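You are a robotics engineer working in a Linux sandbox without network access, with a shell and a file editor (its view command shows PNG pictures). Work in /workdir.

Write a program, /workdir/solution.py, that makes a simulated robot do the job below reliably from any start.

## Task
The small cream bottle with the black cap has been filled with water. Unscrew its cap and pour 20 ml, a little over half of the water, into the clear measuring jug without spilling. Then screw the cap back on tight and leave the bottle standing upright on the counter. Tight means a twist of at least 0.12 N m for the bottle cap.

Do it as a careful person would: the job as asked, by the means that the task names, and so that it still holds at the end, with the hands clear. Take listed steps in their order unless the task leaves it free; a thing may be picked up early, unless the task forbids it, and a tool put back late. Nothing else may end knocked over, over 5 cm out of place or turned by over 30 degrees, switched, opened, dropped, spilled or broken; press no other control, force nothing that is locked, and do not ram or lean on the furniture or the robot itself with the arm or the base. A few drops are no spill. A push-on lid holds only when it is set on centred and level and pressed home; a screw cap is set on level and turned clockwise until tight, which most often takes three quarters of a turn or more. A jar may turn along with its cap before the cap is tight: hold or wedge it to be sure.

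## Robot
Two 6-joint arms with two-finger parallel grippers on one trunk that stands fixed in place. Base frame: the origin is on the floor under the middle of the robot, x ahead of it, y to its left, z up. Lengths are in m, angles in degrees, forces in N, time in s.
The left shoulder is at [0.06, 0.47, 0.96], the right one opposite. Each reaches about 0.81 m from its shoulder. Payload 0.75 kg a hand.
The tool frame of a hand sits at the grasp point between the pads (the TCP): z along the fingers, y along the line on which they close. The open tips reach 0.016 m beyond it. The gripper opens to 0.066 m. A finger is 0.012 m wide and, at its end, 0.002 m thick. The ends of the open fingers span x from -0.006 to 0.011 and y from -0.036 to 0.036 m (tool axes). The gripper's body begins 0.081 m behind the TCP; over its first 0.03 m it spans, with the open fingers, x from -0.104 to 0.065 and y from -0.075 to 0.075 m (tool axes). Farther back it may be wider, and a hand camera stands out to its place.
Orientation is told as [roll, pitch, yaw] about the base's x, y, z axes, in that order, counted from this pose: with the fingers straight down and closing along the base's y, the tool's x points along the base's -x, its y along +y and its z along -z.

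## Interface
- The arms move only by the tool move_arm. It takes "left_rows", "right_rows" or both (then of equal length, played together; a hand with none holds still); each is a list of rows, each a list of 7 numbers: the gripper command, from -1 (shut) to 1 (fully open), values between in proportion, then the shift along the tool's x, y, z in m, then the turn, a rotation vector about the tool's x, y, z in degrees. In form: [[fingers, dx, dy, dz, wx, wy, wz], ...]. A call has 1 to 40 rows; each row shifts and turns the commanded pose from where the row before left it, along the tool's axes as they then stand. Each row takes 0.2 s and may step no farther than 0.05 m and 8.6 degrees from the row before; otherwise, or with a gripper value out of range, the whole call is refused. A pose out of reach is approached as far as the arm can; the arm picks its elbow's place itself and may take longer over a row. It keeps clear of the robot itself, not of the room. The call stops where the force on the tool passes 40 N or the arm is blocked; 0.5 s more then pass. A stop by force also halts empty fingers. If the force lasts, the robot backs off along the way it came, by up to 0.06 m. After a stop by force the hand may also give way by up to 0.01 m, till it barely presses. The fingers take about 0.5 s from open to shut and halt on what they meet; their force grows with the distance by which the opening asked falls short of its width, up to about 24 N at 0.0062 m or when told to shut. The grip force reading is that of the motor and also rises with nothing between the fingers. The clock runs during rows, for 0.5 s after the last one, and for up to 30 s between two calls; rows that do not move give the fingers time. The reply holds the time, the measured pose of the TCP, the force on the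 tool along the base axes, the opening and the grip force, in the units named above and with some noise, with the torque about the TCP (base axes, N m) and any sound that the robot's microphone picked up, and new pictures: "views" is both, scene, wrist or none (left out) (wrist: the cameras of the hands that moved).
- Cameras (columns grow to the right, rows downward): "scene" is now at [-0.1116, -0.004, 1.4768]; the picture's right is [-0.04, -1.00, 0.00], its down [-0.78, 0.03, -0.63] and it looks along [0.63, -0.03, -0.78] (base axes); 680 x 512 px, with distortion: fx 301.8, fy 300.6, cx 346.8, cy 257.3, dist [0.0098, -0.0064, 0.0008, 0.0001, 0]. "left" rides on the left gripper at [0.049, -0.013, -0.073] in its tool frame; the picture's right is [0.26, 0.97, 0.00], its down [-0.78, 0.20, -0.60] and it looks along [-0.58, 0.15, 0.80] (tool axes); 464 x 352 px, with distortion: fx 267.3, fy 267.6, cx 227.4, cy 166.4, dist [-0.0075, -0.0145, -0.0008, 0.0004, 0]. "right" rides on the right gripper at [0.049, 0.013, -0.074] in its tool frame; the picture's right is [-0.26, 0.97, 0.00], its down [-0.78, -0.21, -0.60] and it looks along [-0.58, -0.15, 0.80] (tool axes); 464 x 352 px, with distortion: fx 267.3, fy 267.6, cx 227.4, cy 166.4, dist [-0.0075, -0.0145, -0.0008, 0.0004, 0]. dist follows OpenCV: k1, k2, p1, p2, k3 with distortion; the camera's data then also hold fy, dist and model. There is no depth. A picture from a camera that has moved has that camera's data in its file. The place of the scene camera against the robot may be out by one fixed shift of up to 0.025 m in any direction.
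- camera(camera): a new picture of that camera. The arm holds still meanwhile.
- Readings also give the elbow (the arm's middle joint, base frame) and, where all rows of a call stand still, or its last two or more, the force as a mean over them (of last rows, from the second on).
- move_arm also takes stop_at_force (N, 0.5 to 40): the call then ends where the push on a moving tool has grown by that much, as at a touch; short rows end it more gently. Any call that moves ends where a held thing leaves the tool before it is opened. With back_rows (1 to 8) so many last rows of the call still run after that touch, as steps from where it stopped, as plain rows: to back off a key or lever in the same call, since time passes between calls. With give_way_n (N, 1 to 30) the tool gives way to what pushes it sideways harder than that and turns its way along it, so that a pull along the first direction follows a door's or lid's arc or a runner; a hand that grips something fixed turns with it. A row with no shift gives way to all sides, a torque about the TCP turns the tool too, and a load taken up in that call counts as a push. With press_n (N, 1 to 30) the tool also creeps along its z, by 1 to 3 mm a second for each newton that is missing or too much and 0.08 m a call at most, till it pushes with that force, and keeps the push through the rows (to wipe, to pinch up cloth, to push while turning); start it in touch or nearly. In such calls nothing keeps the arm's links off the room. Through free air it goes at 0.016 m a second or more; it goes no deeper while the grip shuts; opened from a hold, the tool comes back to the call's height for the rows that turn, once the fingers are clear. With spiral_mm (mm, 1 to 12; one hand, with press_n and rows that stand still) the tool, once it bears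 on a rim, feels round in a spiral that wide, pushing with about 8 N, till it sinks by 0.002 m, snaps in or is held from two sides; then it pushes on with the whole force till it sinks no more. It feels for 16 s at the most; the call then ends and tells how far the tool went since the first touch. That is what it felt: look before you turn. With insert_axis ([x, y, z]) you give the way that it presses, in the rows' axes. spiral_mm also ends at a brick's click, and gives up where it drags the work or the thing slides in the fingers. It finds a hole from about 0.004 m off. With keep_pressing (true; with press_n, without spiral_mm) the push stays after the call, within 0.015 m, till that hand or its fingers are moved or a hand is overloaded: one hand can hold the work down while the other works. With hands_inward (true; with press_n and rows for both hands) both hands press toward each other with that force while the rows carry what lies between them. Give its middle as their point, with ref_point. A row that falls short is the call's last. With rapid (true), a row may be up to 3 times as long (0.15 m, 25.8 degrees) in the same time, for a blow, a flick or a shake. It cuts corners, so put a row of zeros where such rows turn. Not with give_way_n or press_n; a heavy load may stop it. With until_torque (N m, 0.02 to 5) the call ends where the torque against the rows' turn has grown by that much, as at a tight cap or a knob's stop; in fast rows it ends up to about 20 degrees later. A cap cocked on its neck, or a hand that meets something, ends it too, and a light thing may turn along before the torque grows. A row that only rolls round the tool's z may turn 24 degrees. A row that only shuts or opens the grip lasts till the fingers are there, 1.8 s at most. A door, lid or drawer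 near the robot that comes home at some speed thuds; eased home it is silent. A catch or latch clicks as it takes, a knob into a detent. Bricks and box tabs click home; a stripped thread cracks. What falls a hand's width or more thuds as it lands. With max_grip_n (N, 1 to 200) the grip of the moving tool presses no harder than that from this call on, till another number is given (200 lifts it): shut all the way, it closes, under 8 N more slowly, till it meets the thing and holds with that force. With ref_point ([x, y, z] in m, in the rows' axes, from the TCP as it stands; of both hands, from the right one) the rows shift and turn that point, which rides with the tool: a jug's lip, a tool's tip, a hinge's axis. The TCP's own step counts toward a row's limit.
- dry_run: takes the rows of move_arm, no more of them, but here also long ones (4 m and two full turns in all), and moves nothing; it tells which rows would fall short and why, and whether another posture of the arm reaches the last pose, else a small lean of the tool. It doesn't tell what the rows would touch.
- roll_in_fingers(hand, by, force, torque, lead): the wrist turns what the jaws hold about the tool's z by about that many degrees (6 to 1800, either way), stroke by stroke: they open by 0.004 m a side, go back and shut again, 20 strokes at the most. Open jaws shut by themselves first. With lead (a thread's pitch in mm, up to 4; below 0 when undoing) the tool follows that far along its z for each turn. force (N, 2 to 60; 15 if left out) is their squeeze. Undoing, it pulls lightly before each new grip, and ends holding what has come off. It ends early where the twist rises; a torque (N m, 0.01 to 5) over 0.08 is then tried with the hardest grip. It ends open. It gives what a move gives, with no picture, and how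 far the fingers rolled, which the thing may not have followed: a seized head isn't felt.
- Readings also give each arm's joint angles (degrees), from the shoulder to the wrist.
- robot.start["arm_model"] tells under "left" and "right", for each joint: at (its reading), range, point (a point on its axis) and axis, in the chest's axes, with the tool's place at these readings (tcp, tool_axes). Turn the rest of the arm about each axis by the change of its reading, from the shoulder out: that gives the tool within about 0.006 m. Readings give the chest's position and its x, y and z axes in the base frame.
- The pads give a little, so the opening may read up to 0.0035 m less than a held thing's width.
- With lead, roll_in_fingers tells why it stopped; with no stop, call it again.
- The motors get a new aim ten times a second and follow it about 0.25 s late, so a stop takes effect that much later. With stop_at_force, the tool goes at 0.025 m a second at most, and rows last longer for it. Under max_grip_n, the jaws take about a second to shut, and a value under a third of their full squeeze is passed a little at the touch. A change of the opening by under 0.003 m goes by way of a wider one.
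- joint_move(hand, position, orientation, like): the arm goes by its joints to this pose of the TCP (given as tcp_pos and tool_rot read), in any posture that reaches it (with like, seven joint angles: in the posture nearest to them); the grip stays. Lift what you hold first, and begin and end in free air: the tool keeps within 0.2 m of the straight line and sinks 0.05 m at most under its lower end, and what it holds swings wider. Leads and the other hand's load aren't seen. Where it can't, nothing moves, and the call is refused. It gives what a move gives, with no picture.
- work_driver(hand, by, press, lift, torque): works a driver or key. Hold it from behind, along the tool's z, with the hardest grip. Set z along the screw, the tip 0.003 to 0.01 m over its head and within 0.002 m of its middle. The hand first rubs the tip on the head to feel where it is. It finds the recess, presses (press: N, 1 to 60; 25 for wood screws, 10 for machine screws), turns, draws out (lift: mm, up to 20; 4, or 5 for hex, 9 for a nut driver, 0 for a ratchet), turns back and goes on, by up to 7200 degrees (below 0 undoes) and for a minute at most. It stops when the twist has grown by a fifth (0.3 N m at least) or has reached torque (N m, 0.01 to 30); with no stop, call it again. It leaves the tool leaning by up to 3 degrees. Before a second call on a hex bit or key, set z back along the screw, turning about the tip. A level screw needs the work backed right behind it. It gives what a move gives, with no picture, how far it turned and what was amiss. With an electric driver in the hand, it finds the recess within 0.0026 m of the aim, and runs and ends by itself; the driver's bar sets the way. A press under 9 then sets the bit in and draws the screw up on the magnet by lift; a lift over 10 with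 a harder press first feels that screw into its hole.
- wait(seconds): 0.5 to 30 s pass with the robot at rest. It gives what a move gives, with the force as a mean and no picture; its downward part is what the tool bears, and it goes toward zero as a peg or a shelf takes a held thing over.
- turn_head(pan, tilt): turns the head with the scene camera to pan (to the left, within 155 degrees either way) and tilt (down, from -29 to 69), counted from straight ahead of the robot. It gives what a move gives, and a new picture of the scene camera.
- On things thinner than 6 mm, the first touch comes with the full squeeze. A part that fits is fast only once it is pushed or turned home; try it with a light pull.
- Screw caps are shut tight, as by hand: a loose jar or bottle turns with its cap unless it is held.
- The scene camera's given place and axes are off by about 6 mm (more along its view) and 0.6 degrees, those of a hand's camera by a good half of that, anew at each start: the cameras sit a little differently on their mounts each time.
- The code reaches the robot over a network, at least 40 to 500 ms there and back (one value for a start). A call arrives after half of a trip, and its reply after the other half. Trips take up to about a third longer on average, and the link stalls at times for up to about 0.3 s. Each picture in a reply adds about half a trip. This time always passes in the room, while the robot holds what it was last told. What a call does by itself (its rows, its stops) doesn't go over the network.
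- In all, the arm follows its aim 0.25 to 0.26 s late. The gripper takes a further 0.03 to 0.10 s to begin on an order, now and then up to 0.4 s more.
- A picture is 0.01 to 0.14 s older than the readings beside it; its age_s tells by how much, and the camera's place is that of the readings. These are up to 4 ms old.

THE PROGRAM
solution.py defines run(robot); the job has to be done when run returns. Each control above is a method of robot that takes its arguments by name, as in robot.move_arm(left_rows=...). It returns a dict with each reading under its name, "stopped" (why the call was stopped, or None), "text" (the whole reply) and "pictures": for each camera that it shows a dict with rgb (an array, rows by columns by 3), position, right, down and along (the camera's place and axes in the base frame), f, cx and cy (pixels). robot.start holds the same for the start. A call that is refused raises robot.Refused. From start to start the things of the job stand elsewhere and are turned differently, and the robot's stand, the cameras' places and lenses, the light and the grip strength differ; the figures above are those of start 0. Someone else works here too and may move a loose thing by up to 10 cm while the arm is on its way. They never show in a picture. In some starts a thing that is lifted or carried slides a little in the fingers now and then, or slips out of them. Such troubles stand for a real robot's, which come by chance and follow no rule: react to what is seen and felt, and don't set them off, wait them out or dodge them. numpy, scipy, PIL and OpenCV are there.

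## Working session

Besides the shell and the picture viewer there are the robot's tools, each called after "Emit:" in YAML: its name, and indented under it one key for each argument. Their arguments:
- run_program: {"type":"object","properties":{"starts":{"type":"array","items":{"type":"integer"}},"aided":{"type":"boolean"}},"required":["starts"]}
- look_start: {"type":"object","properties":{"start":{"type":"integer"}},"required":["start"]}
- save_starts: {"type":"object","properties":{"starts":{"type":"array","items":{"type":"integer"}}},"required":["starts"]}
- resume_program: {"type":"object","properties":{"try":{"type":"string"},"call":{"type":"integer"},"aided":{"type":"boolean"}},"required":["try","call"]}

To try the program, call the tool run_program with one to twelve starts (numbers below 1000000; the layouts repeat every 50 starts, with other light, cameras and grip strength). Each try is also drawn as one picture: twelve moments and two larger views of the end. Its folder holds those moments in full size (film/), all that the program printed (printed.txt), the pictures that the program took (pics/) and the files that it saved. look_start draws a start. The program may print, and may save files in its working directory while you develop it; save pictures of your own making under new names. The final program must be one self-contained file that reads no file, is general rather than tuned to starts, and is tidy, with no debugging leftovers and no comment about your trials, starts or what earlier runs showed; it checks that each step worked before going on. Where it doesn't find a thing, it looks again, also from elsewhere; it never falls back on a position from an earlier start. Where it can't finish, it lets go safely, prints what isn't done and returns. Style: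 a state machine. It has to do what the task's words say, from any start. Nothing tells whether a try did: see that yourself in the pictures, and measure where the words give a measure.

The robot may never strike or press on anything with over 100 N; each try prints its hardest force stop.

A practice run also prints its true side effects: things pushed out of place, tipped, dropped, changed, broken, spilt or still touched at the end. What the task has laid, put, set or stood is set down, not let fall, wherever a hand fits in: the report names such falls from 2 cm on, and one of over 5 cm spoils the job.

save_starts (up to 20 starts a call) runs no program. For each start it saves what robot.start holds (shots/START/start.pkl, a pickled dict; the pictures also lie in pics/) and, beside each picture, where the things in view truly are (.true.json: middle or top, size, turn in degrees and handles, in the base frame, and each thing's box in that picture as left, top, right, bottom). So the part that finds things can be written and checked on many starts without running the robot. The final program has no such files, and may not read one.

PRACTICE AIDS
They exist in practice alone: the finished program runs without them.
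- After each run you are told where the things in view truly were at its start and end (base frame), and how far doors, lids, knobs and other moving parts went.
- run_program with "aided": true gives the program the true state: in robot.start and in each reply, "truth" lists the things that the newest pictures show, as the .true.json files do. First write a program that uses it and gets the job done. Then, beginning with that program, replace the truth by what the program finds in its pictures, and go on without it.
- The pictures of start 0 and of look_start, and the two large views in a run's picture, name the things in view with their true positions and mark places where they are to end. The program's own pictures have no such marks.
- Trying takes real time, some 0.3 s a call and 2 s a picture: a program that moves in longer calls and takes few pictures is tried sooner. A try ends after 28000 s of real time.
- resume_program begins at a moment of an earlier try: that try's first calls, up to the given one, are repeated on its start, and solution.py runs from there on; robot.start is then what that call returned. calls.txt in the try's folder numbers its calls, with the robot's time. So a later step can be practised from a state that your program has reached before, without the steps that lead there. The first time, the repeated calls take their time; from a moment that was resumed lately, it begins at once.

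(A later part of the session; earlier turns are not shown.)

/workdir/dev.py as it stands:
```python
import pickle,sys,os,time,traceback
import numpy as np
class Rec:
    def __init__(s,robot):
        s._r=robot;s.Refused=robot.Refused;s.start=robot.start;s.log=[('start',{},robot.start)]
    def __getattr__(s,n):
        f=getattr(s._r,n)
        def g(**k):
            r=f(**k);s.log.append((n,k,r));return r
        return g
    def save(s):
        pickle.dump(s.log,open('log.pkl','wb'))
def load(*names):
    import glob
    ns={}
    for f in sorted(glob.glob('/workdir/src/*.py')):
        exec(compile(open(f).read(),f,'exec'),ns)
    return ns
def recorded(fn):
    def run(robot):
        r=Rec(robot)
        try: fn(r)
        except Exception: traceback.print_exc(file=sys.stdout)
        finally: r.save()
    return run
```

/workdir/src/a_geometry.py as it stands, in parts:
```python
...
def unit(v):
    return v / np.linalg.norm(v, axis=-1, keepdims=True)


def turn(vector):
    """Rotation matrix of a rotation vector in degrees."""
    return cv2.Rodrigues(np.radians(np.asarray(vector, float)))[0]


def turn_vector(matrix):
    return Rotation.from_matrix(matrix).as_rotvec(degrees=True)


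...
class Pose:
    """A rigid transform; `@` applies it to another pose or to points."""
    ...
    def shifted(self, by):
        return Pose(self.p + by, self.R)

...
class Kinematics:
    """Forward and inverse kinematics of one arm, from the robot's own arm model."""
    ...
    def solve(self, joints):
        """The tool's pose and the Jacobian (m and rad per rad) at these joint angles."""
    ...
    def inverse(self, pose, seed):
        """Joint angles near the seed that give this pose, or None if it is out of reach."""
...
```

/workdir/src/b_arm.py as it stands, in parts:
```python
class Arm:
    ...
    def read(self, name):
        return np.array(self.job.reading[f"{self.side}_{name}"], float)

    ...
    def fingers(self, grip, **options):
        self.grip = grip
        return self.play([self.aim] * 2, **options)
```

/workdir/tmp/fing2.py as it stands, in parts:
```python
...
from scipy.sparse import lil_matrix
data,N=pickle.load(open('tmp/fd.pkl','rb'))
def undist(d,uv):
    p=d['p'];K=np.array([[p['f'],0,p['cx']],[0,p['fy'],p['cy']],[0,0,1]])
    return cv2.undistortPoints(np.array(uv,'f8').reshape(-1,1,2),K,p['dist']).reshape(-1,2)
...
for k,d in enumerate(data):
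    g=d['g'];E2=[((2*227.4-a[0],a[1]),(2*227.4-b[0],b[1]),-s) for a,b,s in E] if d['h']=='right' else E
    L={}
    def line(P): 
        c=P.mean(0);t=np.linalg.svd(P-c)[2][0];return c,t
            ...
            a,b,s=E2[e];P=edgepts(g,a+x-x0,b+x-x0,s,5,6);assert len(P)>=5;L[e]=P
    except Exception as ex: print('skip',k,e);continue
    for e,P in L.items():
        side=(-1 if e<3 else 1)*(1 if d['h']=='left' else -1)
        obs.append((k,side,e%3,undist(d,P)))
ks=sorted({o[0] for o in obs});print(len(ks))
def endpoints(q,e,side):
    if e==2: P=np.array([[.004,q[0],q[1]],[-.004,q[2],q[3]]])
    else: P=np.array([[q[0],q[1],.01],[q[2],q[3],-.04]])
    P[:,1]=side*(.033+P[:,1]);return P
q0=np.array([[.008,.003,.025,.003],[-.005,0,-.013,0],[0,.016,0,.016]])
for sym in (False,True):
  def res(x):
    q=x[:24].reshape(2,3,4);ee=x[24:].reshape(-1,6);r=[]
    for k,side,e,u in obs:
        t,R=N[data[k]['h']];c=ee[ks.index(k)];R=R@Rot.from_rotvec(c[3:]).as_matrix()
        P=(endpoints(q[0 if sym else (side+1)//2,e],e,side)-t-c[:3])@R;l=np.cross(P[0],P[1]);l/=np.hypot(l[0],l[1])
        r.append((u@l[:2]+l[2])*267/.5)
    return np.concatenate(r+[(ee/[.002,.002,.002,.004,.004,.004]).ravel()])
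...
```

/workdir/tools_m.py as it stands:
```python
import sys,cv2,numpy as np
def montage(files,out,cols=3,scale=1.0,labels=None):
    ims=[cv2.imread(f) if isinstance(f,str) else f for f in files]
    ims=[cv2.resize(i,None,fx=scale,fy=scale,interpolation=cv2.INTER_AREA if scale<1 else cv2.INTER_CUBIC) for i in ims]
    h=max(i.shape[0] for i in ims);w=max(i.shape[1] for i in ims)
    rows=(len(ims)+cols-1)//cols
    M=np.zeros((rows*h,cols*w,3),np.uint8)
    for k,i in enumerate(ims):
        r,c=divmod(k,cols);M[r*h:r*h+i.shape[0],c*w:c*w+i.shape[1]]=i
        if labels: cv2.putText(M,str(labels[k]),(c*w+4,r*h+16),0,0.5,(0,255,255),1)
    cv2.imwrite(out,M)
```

Emit:
run_program:
  starts: [1,2,5,7,9,11]
  aided: true

```text
start 1: the program ran to its end; ended at 8 s after 3 calls; force stops 0; side effects: none; picture: runs/005_start1/film.png
truly, at the start (base frame, m): shower gel bottle middle [0.475, 0.162, 0.845], turned -165.0 degrees; measuring jug middle [0.378, -0.26, 0.872], turned 55.0 degrees; bottle cap middle [0.475, 0.162, 0.886], turned -165.0 degrees
truly, at the end (base frame, m): shower gel bottle middle [0.475, 0.162, 0.845], turned -165.0 degrees; measuring jug middle [0.378, -0.26, 0.872], turned 55.0 degrees
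Traceback (most recent call last):
  File "/workdir/dev.py", line 22, in run
    try: fn(r)
         ~~^^^
  File "solution.py", line 21, in run
    L.sweep(L.facing(cap+[0,0,.2]-.05*g.axis,0))
    ~~~~~~~^^^^^^^^^^^^^^^^^^^^^^^^^^^^^^^^^^^^^
  File "/workdir/src/b_arm.py", line 54, in sweep
    poses = [self.kin.forward(q0 + (q1 - q0) * i / n) for i in range(1, n)] + [goal]
                                    ~~~^~~~
TypeError: unsupported operand type(s) for -: 'NoneType' and 'float'

start 2: the program ran to its end; ended at 60 s after 43 calls; force stops 0; side effects: none; picture: runs/005_start2/film.png
truly, at the start (base frame, m): shower gel bottle middle [0.311, 0.356, 0.845], turned -132.0 degrees; measuring jug middle [0.398, -0.151, 0.872], turned 75.0 degrees; bottle cap middle [0.311, 0.356, 0.886], turned -132.0 degrees
truly, at the end (base frame, m): shower gel bottle middle [0.311, 0.356, 0.845], turned -132.0 degrees; measuring jug middle [0.398, -0.151, 0.872], turned 75.0 degrees; bottle cap middle [0.311, 0.356, 0.886], turned -132.0 degrees
[ 69.4  34.   83.    0.8 -26.4  -1.5]

start 5: the program ran to its end; ended at 5 s after 3 calls; force stops 0; side effects: none; picture: runs/005_start5/film.png
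truly, at the start (base frame, m): shower gel bottle middle [0.496, 0.012, 0.845], turned -160.0 degrees; measuring jug middle [0.509, -0.359, 0.872], turned 88.0 degrees; bottle cap middle [0.496, 0.012, 0.886], turned -160.0 degrees
truly, at the end (base frame, m): shower gel bottle middle [0.496, 0.012, 0.845], turned -160.0 degrees; measuring jug middle [0.509, -0.359, 0.872], turned 88.0 degrees
Traceback (most recent call last):
  File "/workdir/dev.py", line 22, in run
    try: fn(r)
         ~~^^^
  File "solution.py", line 21, in run
    L.sweep(L.facing(cap+[0,0,.2]-.05*g.axis,0))
    ~~~~~~~^^^^^^^^^^^^^^^^^^^^^^^^^^^^^^^^^^^^^
  File "/workdir/src/b_arm.py", line 54, in sweep
    poses = [self.kin.forward(q0 + (q1 - q0) * i / n) for i in range(1, n)] + [goal]
                                    ~~~^~~~
TypeError: unsupported operand type(s) for -: 'NoneType' and 'float'

start 7: the program ran to its end; ended at 49 s after 43 calls; force stops 0; side effects: none; picture: runs/005_start7/film.png
truly, at the start (base frame, m): shower gel bottle middle [0.363, 0.174, 0.845], turned 95.0 degrees; measuring jug middle [0.285, -0.038, 0.872], turned 127.0 degrees; bottle cap middle [0.363, 0.174, 0.886], turned 95.0 degrees
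truly, at the end (base frame, m): shower gel bottle middle [0.363, 0.174, 0.845], turned 95.0 degrees; measuring jug middle [0.285, -0.038, 0.872], turned 127.0 degrees; bottle cap middle [0.363, 0.174, 0.886], turned 95.0 degrees
[ 69.2  34.1  82.7  -0.3 -26.2  -0.6]

start 9: the program ran to its end; ended at 36 s after 25 calls; force stops 0; side effects: none; picture: runs/005_start9/film.png
truly, at the start (base frame, m): shower gel bottle middle [0.324, 0.138, 0.845], turned 108.0 degrees; measuring jug middle [0.44, 0.012, 0.872], turned 104.0 degrees; bottle cap middle [0.324, 0.138, 0.886], turned 108.0 degrees
truly, at the end (base frame, m): shower gel bottle middle [0.324, 0.138, 0.845], turned 108.0 degrees; measuring jug middle [0.44, 0.012, 0.872], turned 104.0 degrees; bottle cap middle [0.324, 0.138, 0.886], turned 108.0 degrees
Traceback (most recent call last):
  File "/workdir/dev.py", line 22, in run
    try: fn(r)
         ~~^^^
  File "solution.py", line 33, in run
    R.sweep(R.facing(g.p+.08*g.R[:,0],0))
    ~~~~~~~^^^^^^^^^^^^^^^^^^^^^^^^^^^^^^
  File "/workdir/src/b_arm.py", line 54, in sweep
    poses = [self.kin.forward(q0 + (q1 - q0) * i / n) for i in range(1, n)] + [goal]
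                                    ~~~^~~~
TypeError: unsupported operand type(s) for -: 'NoneType' and 'float'

start 11: the program ran to its end; ended at 8 s after 3 calls; force stops 0; side effects: none; picture: runs/005_start11/film.png
truly, at the start (base frame, m): shower gel bottle middle [0.279, 0.017, 0.845], turned 106.0 degrees; measuring jug middle [0.383, -0.063, 0.872], turned -82.0 degrees; bottle cap middle [0.279, 0.017, 0.886], turned 106.0 degrees
truly, at the end (base frame, m): shower gel bottle middle [0.279, 0.017, 0.845], turned 106.0 degrees; measuring jug middle [0.383, -0.063, 0.872], turned -82.0 degrees
Traceback (most recent call last):
  File "/workdir/dev.py", line 22, in run
    try: fn(r)
         ~~^^^
  File "solution.py", line 21, in run
    L.sweep(L.facing(cap+[0,0,.2]-.05*g.axis,0))
    ~~~~~~~^^^^^^^^^^^^^^^^^^^^^^^^^^^^^^^^^^^^^
  File "/workdir/src/b_arm.py", line 54, in sweep
    poses = [self.kin.forward(q0 + (q1 - q0) * i / n) for i in range(1, n)] + [goal]
                                    ~~~^~~~
TypeError: unsupported operand type(s) for -: 'NoneType' and 'float'
```

```bash
cd /workdir; ls runs; cat runs/*/printed.txt | tail -30 | cut -c1-200 | tail -12
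```

```text
002_start1
004_start0
005_start1
005_start11
005_start2
005_start5
005_start7
005_start9
[ 69.2  34.1  82.7  -0.3 -26.2  -0.6]
Traceback (most recent call last):
  File "/workdir/dev.py", line 22, in run
    try: fn(r)
         ~~^^^
  File "solution.py", line 33, in run
    R.sweep(R.facing(g.p+.08*g.R[:,0],0))
    ~~~~~~~^^^^^^^^^^^^^^^^^^^^^^^^^^^^^^
  File "/workdir/src/b_arm.py", line 54, in sweep
    poses = [self.kin.forward(q0 + (q1 - q0) * i / n) for i in range(1, n)] + [goal]
                                    ~~~^~~~
TypeError: unsupported operand type(s) for -: 'NoneType' and 'float'
```

```bash
cd /workdir; cat > tools_l.py <<'E'
import pickle,glob,sys
sys.path.insert(0,'/workdir')
from tools_m import *
import dev
def log(d): return pickle.load(open(f'/workdir/runs/{d}/log.pkl','rb'))
def pics(L,cam=None):
    return [(i,c,p,r) for i,(n,k,r) in enumerate(L) for c,p in r.get('pictures',{}).items() if cam in (None,c)]
def bgr(p,gam=1): 
    i=p['rgb'][:,:,::-1].copy()
    return i if gam==1 else (255*(i/255.)**gam).astype('uint8')
def sheet(d,cam=None,lo=1,hi=9999,cols=4,scale=1,gam=.7,out='/workdir/tmp/a.png',ids=None):
    P=[x for x in pics(log(d),cam) if lo<=x[0]<=hi and (ids is None or x[0] in ids)]
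    montage([cv2.resize(bgr(p,gam),(464,352),interpolation=cv2.INTER_AREA) for i,c,p,r in P],out,cols,scale,[f'{i} {c}' for i,c,p,r in P])
E
python3 -c "
from tools_l import *
sheet('005_start7')
"
cat > tmp/fr.py <<'E'
from tools_l import *
globals().update(dev.load())
np.set_printoptions(precision=2,suppress=True,linewidth=200)
for d in ('005_start2','005_start7'):
  L=log(d);s=L[0][2];chest=Pose(s["chest position"], np.array(s["chest axes"]).T)
  for h in ('left','right'):
    K=Kinematics(s['arm_model'][h],chest);qp=None;X_=[];Y_=[]
    for n,k,r in L[1:]:
        if h+'_rows' not in k: continue
        q=np.array(r[h+'_joint angles'])[Kinematics.JOINTS];qc=K.inverse(Pose(*r['aims'][h]),q)
        T,J=K.solve(q);tau=J.T@np.r_[r[h+'_ft_force'],r[h+'_torque']]
        if qp is not None and d[-1]=='7' and h=='left': print(h,'move',q-qp,'cmd-q',qc-q,'tau',tau,'fk',1000*(T.p-r[h+'_tcp_pos']))
        qp=q;X_.append(qc-q);Y_.append(tau)
    X_,Y_=np.array(X_),np.array(Y_)
    print(d,h,[(np.polyfit(Y_[:,i],X_[:,i],1),round(float(np.std(np.polyval(np.polyfit(Y_[:,i],X_[:,i],1),Y_[:,i])-X_[:,i])),2),round(float(np.ptp(X_[:,i])/2),2)) for i in range(6)])
E
PYTHONPATH=. python3 tmp/fr.py
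```

```text
Traceback (most recent call last):
  File "/workdir/tmp/fr.py", line 1, in <module>
    from tools_l import *
  File "/workdir/tools_l.py", line 3, in <module>
    from tools_m import *
  File "/workdir/tools_m.py", line 1, in <module>
    import sys,cv2,numpy as np
ModuleNotFoundError: No module named 'cv2'
```

View /workdir/tmp/a.png

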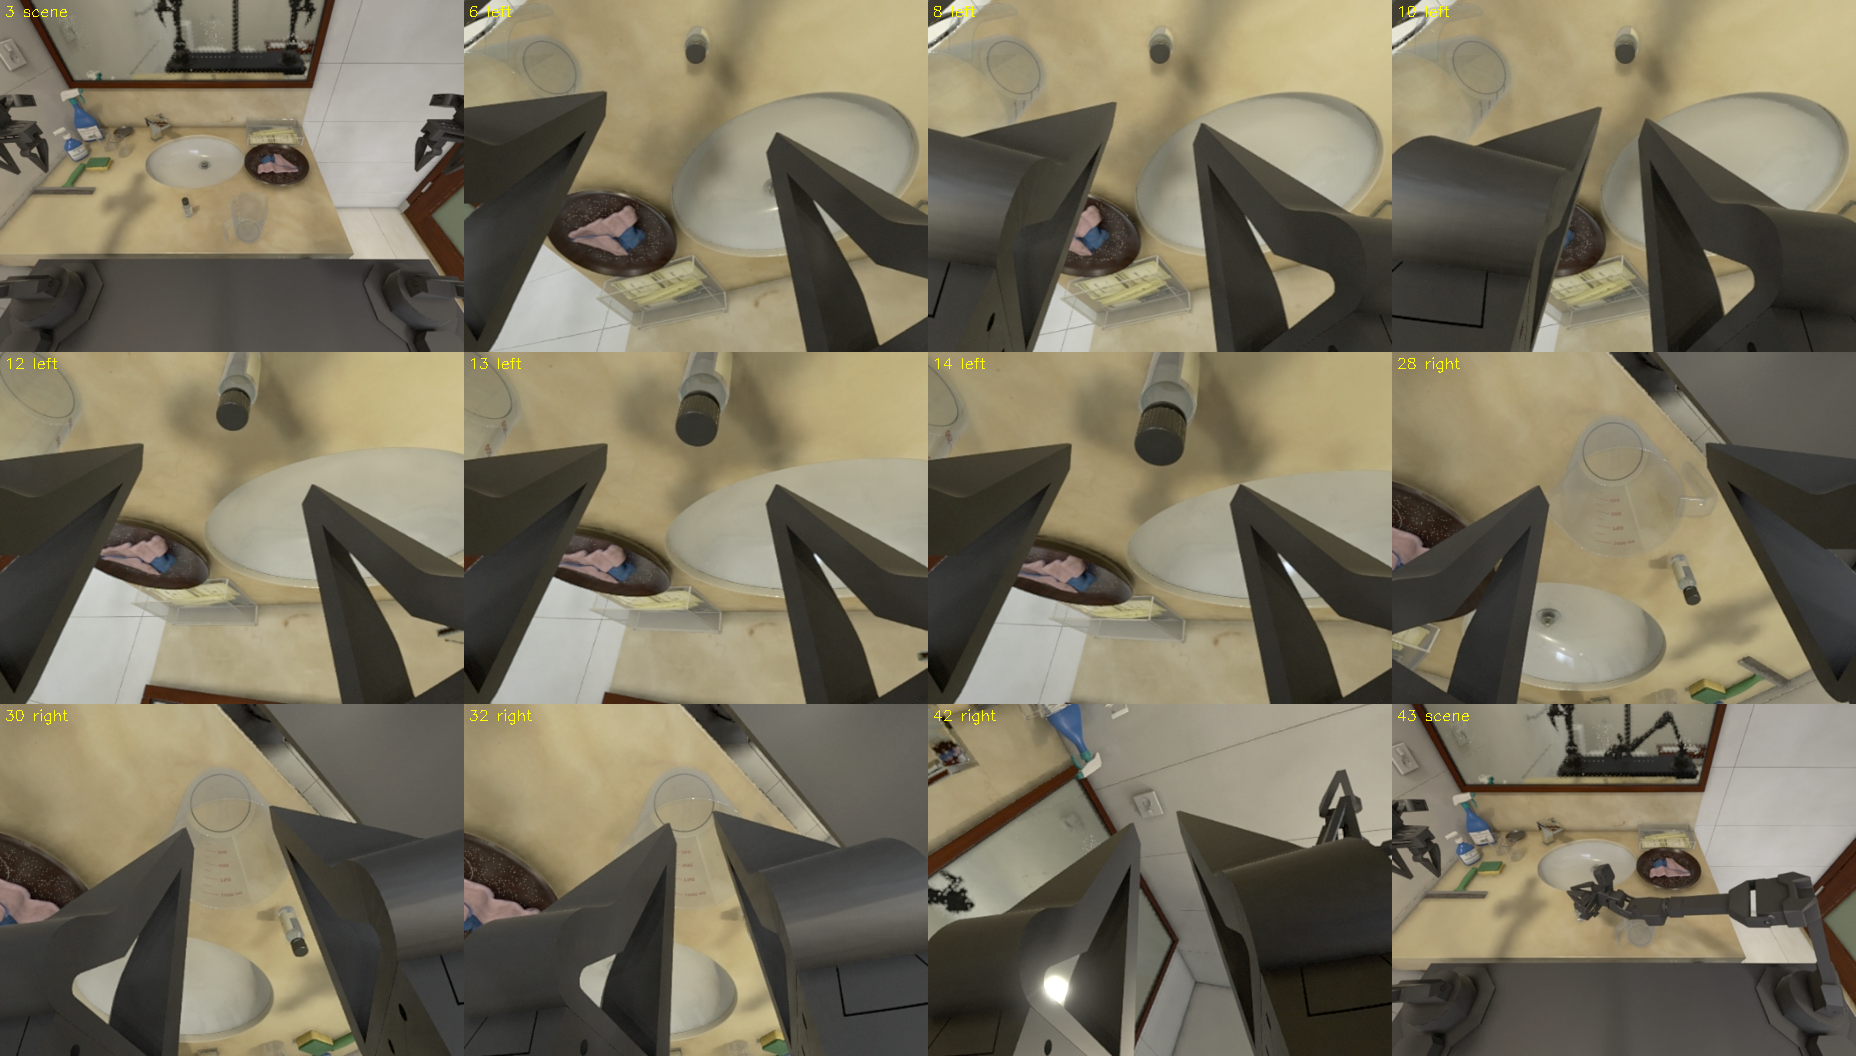

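```bash
cd /workdir; cp tmp/fr.py fr_.py; python3 fr_.py; rm fr_.py
python3 - <<'E'
import re
s=open('/workdir/tmp/fing2.py').read()
s=s.replace("def undist(","""from tools_l import *
for k,d in enumerate(data): d['id']=(k//2,d['h']);d['off']=0
for st in (2,7,9):
    for i,c,p,r in pics(log(f'005_start{st}')):
        if c!='scene' and i in (6,8,10,28,30,32): data.append(dict(h=c,p=p,gap=r[c+'_finger_gap'],id=(st,c),g=cv2.cvtColor(p['rgb'],cv2.COLOR_RGB2GRAY).astype('f4')));print(st,c,data[-1]['gap'])
Q0=np.array([[10.75,-2.3,21.23,18.06],[3.74,-3.87,-13.91,.92],[-3.64,7.22,-3.78,6.94]])/1000
def pj(d,P):
    t,R=N[d['h']];c=(P-t)@R;return c[:2]/c[2]*267.4+[227.4,166.4]
def E_for(d):
    sg=1 if d['h']=='left' else -1;o=[]
    for side in (-1,1):
        f=lambda x,dd,z:pj(d,np.array([x,sg*side*(d['gap']/2+dd),z]))
        o+=[(f(.0185,.0125,-.027),f(.0115,-.0008,.006),sg*-side*side*side),(f(.0005,-.003,.001),f(-.0105,0,-.031),sg*-side),(f(.0075,-.0036,.0072),f(.0033,-.0036,.0072),sg*-side)]
    return o
def undist(""")
s=s.replace("if d['h']=='right' else E\n","if d['h']=='right' else E\n    if d['gap']<.06: E2=E_for(d)\n")
s=s.replace("except Exception as ex: print('skip',k,e);continue","except Exception as ex:\n        if len(L)<4: print('skip',k,e);continue")
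s=s.replace("ks=sorted({o[0] for o in obs})","ks=sorted({data[o[0]]['id'] for o in obs})").replace("ks.index(k)","ks.index(data[k]['id'])")
s=s.replace("def endpoints(q,e,side):","def endpoints(q,e,side,gap):").replace("side*(.033+","side*(gap/2+").replace("e,side)-t","e,side,data[k]['gap'])-t").replace("for sym in (False,True)","for sym in (True,)")
open('/workdir/tmp/fing3.py','w').write(s)
E
python3 tmp/fing3.py
```

```text
005_start2 left [(array([-0.33, -0.02]), 0.16, 0.35), (array([ 0.02, -0.28]), 0.77, 1.12), (array([-0.11,  0.11]), 0.19, 0.73), (array([-0.45,  0.16]), 0.3, 0.61), (array([ 0.02, -0.13]), 0.3, 0.53), (array([ 1.09, -0.1 ]), 0.21, 0.39)]
005_start2 right [(array([-0.09, -0.04]), 0.12, 0.2), (array([-0.26, -0.68]), 0.53, 1.27), (array([-0.09, -0.06]), 0.21, 0.5), (array([-1.25,  0.22]), 0.38, 0.86), (array([ 0.02, -0.35]), 0.25, 0.5), (array([3.6 , 0.25]), 0.43, 0.81)]
left move [ 44.9  39.4 -38.6  -0.4  -1.4   0.5] cmd-q [-0.08  0.8  -0.75  0.1  -0.2  -0.04] tau [ 0.13  1.97  5.78  0.16  3.83 -0.05] fk [-0.44 -0.03 -0.52]
left move [ 0.   0.  -0.1  0.   0.   0. ] cmd-q [-0.08  0.8  -0.65  0.1  -0.2  -0.04] tau [ 0.15  1.85  5.5   0.17  3.67 -0.03] fk [-0.4  -0.07 -0.13]
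left move [ 0.   0.1 -0.1  0.   0.   0. ] cmd-q [-0.08  0.7  -0.55  0.1  -0.2  -0.04] tau [-0.24  2.1   5.69 -0.07  3.39 -0.05] fk [-0.25 -0.11 -0.23]
left move [ 0.   0.  -0.1  0.2  0.   0. ] cmd-q [-0.08  0.7  -0.45 -0.1  -0.2  -0.04] tau [0.25 0.43 2.11 0.02 1.82 0.01] fk [-0.28 -0.01  0.27]
left move [0. 0. 0. 0. 0. 0.] cmd-q [-0.08  0.7  -0.45 -0.1  -0.2  -0.04] tau [ 0.21  0.91  3.57  0.13  2.28 -0.01] fk [-0.38  0.09  0.17]
left move [  0.  -17.4  49.5  -0.4 -51.    0.3] cmd-q [-0.07 -1.06  0.25  0.29 -0.25 -0.34] tau [-0.23 -0.47 -5.39 -0.15 -3.   -0.02] fk [ 0.12  0.11 -0.02]
left move [  0.    5.5   3.2   0.  -10.3   0.1] cmd-q [-0.07  0.54  0.29  0.29 -0.29 -0.44] tau [-0.64 -2.39 -2.88 -0.25 -0.66 -0.01] fk [-0.17  0.14 -0.31]
left move [ 0.1  3.6  0.7  0.  -4.3  0.1] cmd-q [-0.18  0.37  0.26  0.29 -0.09 -0.54] tau [-0.37 -2.77 -2.92 -0.15 -0.58 -0.03] fk [-0.37 -0.12 -0.4 ]
left move [  0.1 -10.3  -9.2   0.1  21.7  -0.1] cmd-q [-0.27 -1.08 -0.89  0.19  0.32 -0.44] tau [-0.02  3.36  3.05  0.01  0.18 -0.  ] fk [-0.44  0.11 -0.46]
left move [  6.6  11.6 -25.6   0.   32.2  -0.6] cmd-q [ 0.13  0.81 -1.3   0.2   0.63  0.16] tau [-0.25  1.55  5.51 -0.04  2.88  0.  ] fk [-0.19  0.19 -0.34]
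left move [ 0.1  0.   0.   0.1 -0.6 -0.2] cmd-q [ 0.07  0.23  0.06  0.2  -0.09  0.05] tau [-0.22 -1.86 -2.66 -0.16 -0.59  0.07] fk [-0.37 -0.18  0.07]
left move [ 0.   0.   0.2 -1.2  0.3  0.2] cmd-q [-0.02 -0.86 -0.04  0.02  0.51 -0.09] tau [ 0.16 -0.16 -2.56  0.11 -2.14 -0.05] fk [ 0.05 -0.31  0.37]
left move [ 0.3  2.4 -4.5  0.4  1.7  0.4] cmd-q [ 0.26  0.59 -1.05  0.15  0.57  0.49] tau [-0.24  2.36  6.12 -0.17  3.07 -0.01] fk [ 0.32  0.16 -0.25]
left move [-1.8 -1.3  4.1  2.  -1.6 -2. ] cmd-q [ 0.02 -1.13 -0.13  0.29  0.08  0.06] tau [ 0.51 -0.95 -5.89  0.25 -3.57  0.02] fk [ 0.12  0.49 -0.12]
left move [ 1.6 -0.3  0.  -1.8  0.2  1.5] cmd-q [ 0.34 -1.13 -0.35 -0.23  0.57  0.34] tau [-0.45  0.64 -3.28 -0.19 -3.15 -0.06] fk [-0.11 -0.4  -0.22]
left move [ 0.   0.5 -1.6  0.9  0.7  0. ] cmd-q [-0.19  0.71 -1.22  0.34  0.66 -0.15] tau [-0.01  1.72  5.51 -0.14  2.89 -0.05] fk [-0.28 -0.43 -0.19]
left move [-0.7 -0.1  1.7  1.2 -2.3 -1.6] cmd-q [-0.06 -0.69 -0.03  0.13  0.15 -0.2 ] tau [-0.03 -1.34 -5.09 -0.03 -2.78  0.05] fk [-0.04  0.09  0.21]
left move [ 0.   0.   0.  -1.5  2.9 -0.3] cmd-q [ 0.22 -0.76 -0.46 -0.26  0.41 -0.26] tau [-0.1   0.97 -1.2   0.07 -1.78  0.03] fk [0.19 0.01 0.19]
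left move [-51.1 -33.9  20.7   0.6  11.    1.4] cmd-q [ 0.42 -0.66  0.08 -0.5   0.52  0.77] tau [ 0.27 -0.34 -4.05  0.34 -2.31 -0.06] fk [ 0.15 -0.13 -0.3 ]
005_start7 left [(array([0.03, 0.04]), 0.21, 0.4), (array([ 0.09, -0.1 ]), 0.78, 0.97), (array([-0.1 , -0.33]), 0.26, 0.84), (array([-0.75,  0.06]), 0.2, 0.42), (array([-0.01,  0.12]), 0.35, 0.47), (array([-0.52, -0.02]), 0.32, 0.65)]
005_start7 right [(array([-0.03, -0.09]), 0.24, 0.36), (array([-0.22, -0.75]), 0.62, 1.25), (array([-0.09,  0.05]), 0.27, 0.67), (array([-0.82,  0.34]), 0.31, 0.6), (array([-0.02, -0.37]), 0.27, 0.58), (array([1.92, 0.17]), 0.42, 0.57)]Traceback (most recent call last):
  File "/workdir/tmp/fing3.py", line 13, in <module>
    if c!='scene' and i in (6,8,10,28,30,32): data.append(dict(h=c,p=p,gap=r[c+'_finger_gap'],id=(st,c),g=cv2.cvtColor(p['rgb'],cv2.COLOR_RGB2GRAY).astype('f4')));print(st,c,data[-1]['gap'])
                                                                           ~^^^^^^^^^^^^^^^^^
KeyError: 'left_finger_gap'
```

```bash
cd /workdir; python3 - <<'E'
s=open('/workdir/tmp/fing3.py').read()
s=s.replace("gap=r[c+'_finger_gap']","gap=log(f'005_start{st}')[i-1][2][c+'_finger_gap']")
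open('/workdir/tmp/fing3.py','w').write(s)
from tools_l import *
print({k:v for k,v in log('005_start7')[6][2].items() if k not in('pictures','truth')})
E
python3 tmp/fing3.py | grep -v skip
```

```text
{'stopped': None, 'text': 'taken', 'taken': '', 'aims': {'left': (array([0.35076334, 0.18594608, 1.13298463]), array([[-0.71555174,  0.69855974,  0.        ],
       [ 0.69855974,  0.71555174,  0.        ],
       [ 0.        ,  0.        , -1.        ]])), 'right': (array([ 0.25, -0.47,  1.15]), array([[-1.,  0.,  0.],
       [ 0.,  1.,  0.],
       [ 0.,  0., -1.]]))}}
2 left 0.0658
2 left 0.0328
2 left 0.017
2 right 0.0661
2 right 0.0331
2 right 0.0161
7 left 0.0658
7 left 0.033
7 left 0.017
7 right 0.0663
7 right 0.0331
7 right 0.017
9 left 0.066
9 left 0.033
9 left 0.0169
57
rms px 0.4246507232415384
[[[  9.35   4.71  19.59  25.67]
  [ -3.62   0.63 -21.16   5.34]
  [  0.08  15.7   -0.16  15.24]]

 [[  8.     3.    25.     3.  ]
  [ -5.     0.   -13.     0.  ]
  [  0.    16.     0.    16.  ]]]
[ 4.36928965e-09  5.08560817e-04  1.43946226e-09 -2.86130212e-04
 -6.52747188e-04  1.83579960e-03] [0.00272866 0.00211268 0.003719   0.0041939  0.00920524 0.00730827] [0.00675067 0.00796765 0.00944766 0.01122175 0.0474797  0.03524096]
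```

```bash
cd /workdir; cat > src/c_view.py <<'E'


class View:
    """A picture together with the pose of its camera in some frame."""

    def __init__(self, picture, pose=None):
        self.picture = picture
        self.rgb = np.asarray(picture["rgb"], np.float32)
        self.gray = self.rgb.mean(axis=2)
        self.focal = np.array([picture["f"], picture.get("fy", picture["f"])])
        self.centre = np.array([picture["cx"], picture["cy"]])
        self.dist = np.array(picture.get("dist", np.zeros(5)), float)
        axes = np.column_stack([picture["right"], picture["down"], picture["along"]])
        self.pose = pose or Pose(picture["position"], Rotation.from_matrix(axes).as_matrix())

    def distort(self, x, y):
        k1, k2, p1, p2, k3 = self.dist
        r2 = np.minimum(x * x + y * y, 3.0)
        radial = 1 + r2 * (k1 + r2 * (k2 + r2 * k3))
        return np.stack([x * radial + 2 * p1 * x * y + p2 * (r2 + 2 * x * x),
                         y * radial + 2 * p2 * x * y + p1 * (r2 + 2 * y * y)], axis=-1)

    def project(self, points):
        seen = self.pose.inv @ points
        depth = np.maximum(seen[..., 2], 1e-3)
        return self.distort(seen[..., 0] / depth, seen[..., 1] / depth) * self.focal + self.centre

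    def ray(self, pixels):
        wanted = (np.asarray(pixels, float) - self.centre) / self.focal
        flat = wanted
        for _ in range(4):
            flat = flat + wanted - self.distort(flat[..., 0], flat[..., 1])
        return unit(np.concatenate([flat, np.ones_like(flat[..., :1])], axis=-1)) @ self.pose.R.T

    def at_height(self, pixels, height):
        ray = self.ray(pixels)
        return self.pose.p + ray * (height - self.pose.p[2]) / ray[..., 2:]

    def shows(self, pixels, margin=2):
        size = np.array(self.gray.shape[::-1])
        return np.all((pixels >= margin) & (pixels <= size - 1 - margin), axis=-1)

    def sample(self, pixels, image=None):
        image = self.gray if image is None else image
        return map_coordinates(image, [pixels[..., 1], pixels[..., 0]], order=1, mode="nearest")


class Outline:
    """Points on the edge of a dark shape, with the edge's direction and the way outward."""

    def __init__(self, points, along, outward):
        self.points = points
        self.along = np.broadcast_to(along, points.shape)
        self.outward = np.broadcast_to(outward, points.shape)

    @staticmethod
    def join(parts):
        return Outline(*(np.vstack([getattr(part, key) for part in parts])
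                         for key in ("points", "along", "outward")))

    def only(self, keep):
        return Outline(self.points[keep], self.along[keep], self.outward[keep])

    def in_picture(self, view, pose):
        """Pixels of the points and the picture's outward normals there."""
        pixels = view.project(pose @ self.points)
        along = unit(view.project(pose @ (self.points + 1e-4 * self.along)) - pixels + 1e-12)
        outward = view.project(pose @ (self.points + 1e-4 * self.outward)) - pixels
        normals = along[:, ::-1] * [1, -1]
        return pixels, normals * np.sign(np.sum(normals * outward, axis=1, keepdims=True))


def find_edges(view, pixels, normals, reach):
    """Offset along each normal, and height, of the clearest step from dark to bright."""
    steps = np.arange(-reach - 2, reach + 2.01, 0.25)
    line = pixels[:, None] + steps[:, None] * normals[:, None]
    aside = (normals[:, ::-1] * [1, -1])[:, None]
    profile = sum(view.sample(line + k * aside) for k in (-1, 0, 1)) / 3
    rise, steps = profile[:, 8:] - profile[:, :-8], steps[4:-4]
    merit = rise / np.sqrt(profile[:, :-8] + 20) * np.exp(-0.25 * (steps / reach) ** 2)
    best = merit[:, 4:-4].argmax(axis=1) + 4
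    window = best[:, None] + np.arange(-4, 5)
    near = np.take_along_axis(rise, window, axis=1)
    height = near.max(axis=1)
    weight = np.maximum(near - 0.7 * height[:, None], 0) + 1e-9
    return np.sum(weight * steps[window], axis=1) / weight.sum(axis=1), height


def nudged(pose, change):
    return pose @ Pose(change[:3], turn(change[3:]))


def fit_outline(view, shape, pose, spread, reaches=(5, 4, 3, 2, 2), prior=None):
    """Fit a shape's pose to the picture's edges.

    shape(view, pose) gives the Outline; spread tells how far the pose may lie from the prior
    (m and degrees, in the shape's axes). Gives the pose and the share of the outline found.
    """
    prior, spread = prior or pose, np.array(spread, float)
    nudges = np.diag([1e-5] * 3 + [1e-2] * 3)
    share = 0.0
    for reach in reaches:
        outline = shape(view, pose)
        pixels, normals = outline.in_picture(view, pose)
        shown = view.shows(pixels)
        if shown.sum() < 8:
            return pose, 0.0
        points, pixels, normals = outline.points[shown], pixels[shown], normals[shown]
        offsets, heights = find_edges(view, pixels, normals, reach)
        J = np.stack([np.sum((view.project(nudged(pose, n) @ points) - pixels) * normals, axis=1)
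                      / n.max() for n in nudges], axis=1) * spread
        back = pose.inv @ prior
        home = np.r_[back.p, turn_vector(back.R)] / spread
        trust = np.clip((heights - 4) / 12, 0, 1)
        change = np.zeros(6)
        for scale in np.linspace(reach / 2, reach / 5, 6):
            weight = trust / (1 + ((offsets - J @ change) / scale) ** 2) ** 2 / scale ** 2
            change = np.linalg.solve(J.T @ (weight[:, None] * J) + np.eye(6),
                                     J.T @ (weight * offsets) + home)
        share = np.mean((np.abs(offsets - J @ change) < 0.8) & (heights > 8))
        pose = nudged(pose, change * spread)
    return pose, share


def best_shift(view, outline, pose, shifts):
    """Of these shifts of the pose, the one at which the outline is darkest inside against outside."""
    _, normals = outline.in_picture(view, pose)
    pixels = view.project((pose @ outline.points)[None] + shifts[:, None])
    light = np.log(cv2.GaussianBlur(view.gray, (0, 0), 1.0) + 15)
    contrast = view.sample(pixels + 2 * normals, light) - view.sample(pixels - 2 * normals, light)
    score = np.mean(np.clip(contrast, -0.5, 0.5) * view.shows(pixels), axis=1)
    return pose.shifted(shifts[score.argmax()]), score.max()


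def grid(*ranges):
    """All points within +-extent at the given step, for each (extent, step)."""
    axes = [np.arange(-round(extent / step), round(extent / step) + 1) * step for extent, step in ranges]
    return np.stack(np.meshgrid(*axes, indexing="ij"), axis=-1).reshape(-1, len(ranges))


# Straight edges of a finger as the hand's camera sees them, in mm: x, distance behind the
# pad's face and z of both ends, then the way outward.
FINGER_EDGES = [((9.5, 5.0, 9.0), (16.5, 19.4, -25.0), (1, 0, 0)),
                ((-2.5, 0.4, 13.0), (-17.6, 4.4, -30.0), (-1, -1, 0)),
                ((4.5, 0.0, 15.6), (-1.0, 0.0, 15.4), (0, -1, 1))]


def finger_outline(gap):
    parts = []
    for side in (-1, 1):
        for (first, last, outward), count in zip(FINGER_EDGES, (20, 26, 8)):
            flip = np.array([1, side, 1])
            points = np.linspace(first, last, count) / 1000 + [0, gap / 2, 0]
            parts.append(Outline(points * flip, unit(points[-1] - points[0]) * flip, outward * flip))
    return Outline.join(parts)


def calibrate_mount(picture, mount, gap):
    """The camera's true pose in the tool frame, from where it sees its own fingers."""
    view, outline = View(picture, mount), finger_outline(gap)
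    tool, _ = best_shift(view, outline, Pose(), grid(*[(0.009, 0.001)] * 3))
    tool, share = fit_outline(view, lambda *_: outline, tool, [0.003] * 3 + [0.25] * 3, prior=Pose())
    return tool.inv @ mount, share
E
cat >> tools_l.py <<'E'
def draw(view,outlines,scale=2,gam=.6,crop=None,edges=None):
    im=cv2.resize(bgr(view.picture,gam),None,fx=scale,fy=scale,interpolation=cv2.INTER_CUBIC)
    for k,(o,pose) in enumerate(outlines):
        px=view.project(pose@(o.points if hasattr(o,'points') else o))
        for u in px:
            if np.all(np.abs(u)<3000): cv2.circle(im,tuple(int(v) for v in np.round(((u+.5)*scale-.5)*8)),7,[(0,0,255),(0,255,0),(255,128,0),(0,255,255)][k%4],-1,cv2.LINE_AA,3)
    if crop is not None:
        x,y,w,h=crop;x=int(np.clip(x,0,im.shape[1]/scale-w));y=int(np.clip(y,0,im.shape[0]/scale-h));im=im[int(y*scale):int((y+h)*scale),int(x*scale):int((x+w)*scale)]
    return np.ascontiguousarray(im)
def state(L,i):
    s={}
    for n,k,r in L[:i+1]: s.update(r)
    return s
E
cat > tmp/fing4.py <<'E'
import sys;sys.path.insert(0,'/workdir')
from tools_l import *
ns=dev.load();globals().update(ns)
from scipy.optimize._numdiff import approx_derivative,group_columns
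from scipy.sparse import lil_matrix
data,N=pickle.load(open('tmp/fd.pkl','rb'))
for k,d in enumerate(data): d['id']=(k//2,d['h']);d['gap']=.066
for st in (2,7,9):
    Lg=log(f'005_start{st}')
    for i,c,p,r in pics(Lg):
        if c!='scene' and i in (6,8,10,28,30,32): data.append(dict(h=c,p=p,gap={6:.066,8:.033,10:.0168}[i if i<20 else i-22],id=(st,c)))
M={}
for d in data:
    nom=Pose(*N[d['h']])
    if d['gap']>.06: M[d['id']],sh=calibrate_mount(d['p'],nom,d['gap']);d['sh']=sh
ks=sorted(M);FE=np.array([[e[0],e[1]] for e in FINGER_EDGES])
for rep in range(3):
  obs=[]
  for d in data:
    v=View(d['p'],M[d['id']]);o=finger_outline(d['gap']);px,n=o.in_picture(v,Pose());off,h=find_edges(v,px,n,[4,2,1.5][rep])
    ray=v.ray(px+off[:,None]*n)@v.pose.R;u=ray[:,:2]/ray[:,2:];i=0
    for side in (-1,1):
        for e,c in enumerate((20,26,8)):
            m=(h[i:i+c]>12)&v.shows(px[i:i+c])
            if m.any(): obs.append((d,side,e,u[i:i+c][m]))
            i+=c
  def ends(x):
    F=FE.copy();q=x[:12].reshape(3,2,2);F[:2,:,:2]+=q[:2];F[2,:,1:]+=q[2];return F
  def mount(x,k,h): return nudged(Pose(*N[h]),x[12+6*k:18+6*k]*[.002,.002,.002,.2,.2,.2])
  def res(x):
    F=ends(x);r=[];ms=[mount(x,k,i[1]).inv for k,i in enumerate(ks)]
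    for d,side,e,u in obs:
        P=ms[ks.index(d['id'])]@((F[e]/1000+[0,d['gap']/2,0])*[1,side,1]);l=np.cross(P[0],P[1]);l/=np.hypot(l[0],l[1]);r.append((u@l[:2]+l[2])*267/.4)
    return np.concatenate(r+[x[12:]])
  x=np.zeros(12+6*len(ks))
  for k,i in enumerate(ks):
    b=Pose(*N[i[1]]).inv@M[i];x[12+6*k:18+6*k]=np.r_[b.p/.002,turn_vector(b.R)/.2]
  S=lil_matrix((len(res(x)),len(x)),dtype=int);i=0
  for d,side,e,u in obs:
    S[i:i+len(u),:12]=1;j=12+6*ks.index(d['id']);S[i:i+len(u),j:j+6]=1;i+=len(u)
  for j in range(6*len(ks)): S[i+j,12+j]=1
  G=group_columns(S)
  for it in range(6):
    r=res(x);J=approx_derivative(res,x,method='2-point',abs_step=1e-5,sparsity=(S,G)).toarray();w=1/(1+r*r);w[i:]=1
    x=x-np.linalg.solve((J*w[:,None]).T@J+np.eye(len(x))*1e-3,J.T@(w*r))
  r=res(x);print('med px',np.median(abs(r[:i]))*.4,np.mean(abs(r[:i])>2));FE=ends(x);print(np.round(FE,2).tolist());ee=x[12:].reshape(-1,6);print(ee.mean(0).round(2),ee.std(0).round(2),abs(ee).max(0).round(2))
  for k,i in enumerate(ks): M[i]=mount(x,k,i[1])
  ns['FINGER_EDGES'][:]=[(FE[e,0],FE[e,1],FINGER_EDGES[e][2]) for e in range(3)]
print([round(d['sh'],2) for d in data if 'sh' in d])
montage([draw(View(d['p'],M[d['id']]),[(finger_outline(d['gap']),Pose())],3,crop=(110,60,230,160)) for d in data[66:72]],'tmp/a.png',3)
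E
python3 tmp/fing4.py
```

```text
med px 0.06991210695775313 0.02651464934376243
[[[9.79, 4.9, 9.0], [16.7, 19.37, -25.0]], [[-1.95, 0.23, 13.0], [-17.46, 4.51, -30.0]], [[4.5, 0.07, 15.19], [-1.0, -0.01, 15.0]]]
[ 0.05  0.01  0.01 -0.11  0.57 -0.15] [1.01 1.05 1.86 0.96 1.14 1.49] [2.27 2.71 4.66 2.63 3.65 4.01]
med px 0.07179950187087707 0.021420968600319317
[[[9.79, 4.89, 9.0], [16.7, 19.36, -25.0]], [[-1.96, 0.23, 13.0], [-17.46, 4.51, -30.0]], [[4.5, 0.07, 15.2], [-1.0, -0.01, 14.97]]]
[ 0.04  0.01  0.01 -0.11  0.6  -0.15] [1.01 1.05 1.86 0.97 1.19 1.51] [2.32 2.71 4.66 2.68 3.84 4.  ]
med px 0.07128253283795043 0.017980820458177945
[[[9.8, 4.89, 9.0], [16.7, 19.36, -25.0]], [[-1.96, 0.23, 13.0], [-17.47, 4.51, -30.0]], [[4.5, 0.07, 15.21], [-1.0, -0.0, 14.98]]]
[ 0.04  0.01  0.01 -0.11  0.61 -0.17] [1.01 1.05 1.86 0.97 1.22 1.55] [2.32 2.72 4.66 2.68 3.84 4.13]
[np.float64(0.94), np.float64(0.85), np.float64(1.0), np.float64(0.93), np.float64(0.96), np.float64(0.83), np.float64(0.96), np.float64(0.87), np.float64(0.94), np.float64(0.96), np.float64(1.0), np.float64(0.99), np.float64(1.0), np.float64(0.87), np.float64(1.0), np.float64(0.69), np.float64(1.0), np.float64(0.95), np.float64(1.0), np.float64(0.87), np.float64(1.0), np.float64(0.99), np.float64(1.0), np.float64(0.95), np.float64(0.99), np.float64(0.87), np.float64(0.98), np.float64(0.81), np.float64(1.0), np.float64(0.83), np.float64(0.99), np.float64(0.89), np.float64(0.97), np.float64(0.66), np.float64(1.0), np.float64(0.82), np.float64(1.0), np.float64(0.88), np.float64(1.0), np.float64(0.83), np.float64(1.0), np.float64(0.94), np.float64(0.98), np.float64(0.77), np.float64(0.97), np.float64(0.81), np.float64(1.0), np.float64(0.86), np.float64(0.99), np.float64(0.99), np.float64(0.91), np.float64(0.81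), np.float64(1.0), np.float64(0.65), np.float64(1.0), np.float64(0.9), np.float64(0.96), np.float64(0.96), np.float64(0.98), np.float64(0.9), np.float64(0.97), np.float64(0.9), np.float64(0.93), np.float64(0.93), np.float64(1.0)]
```

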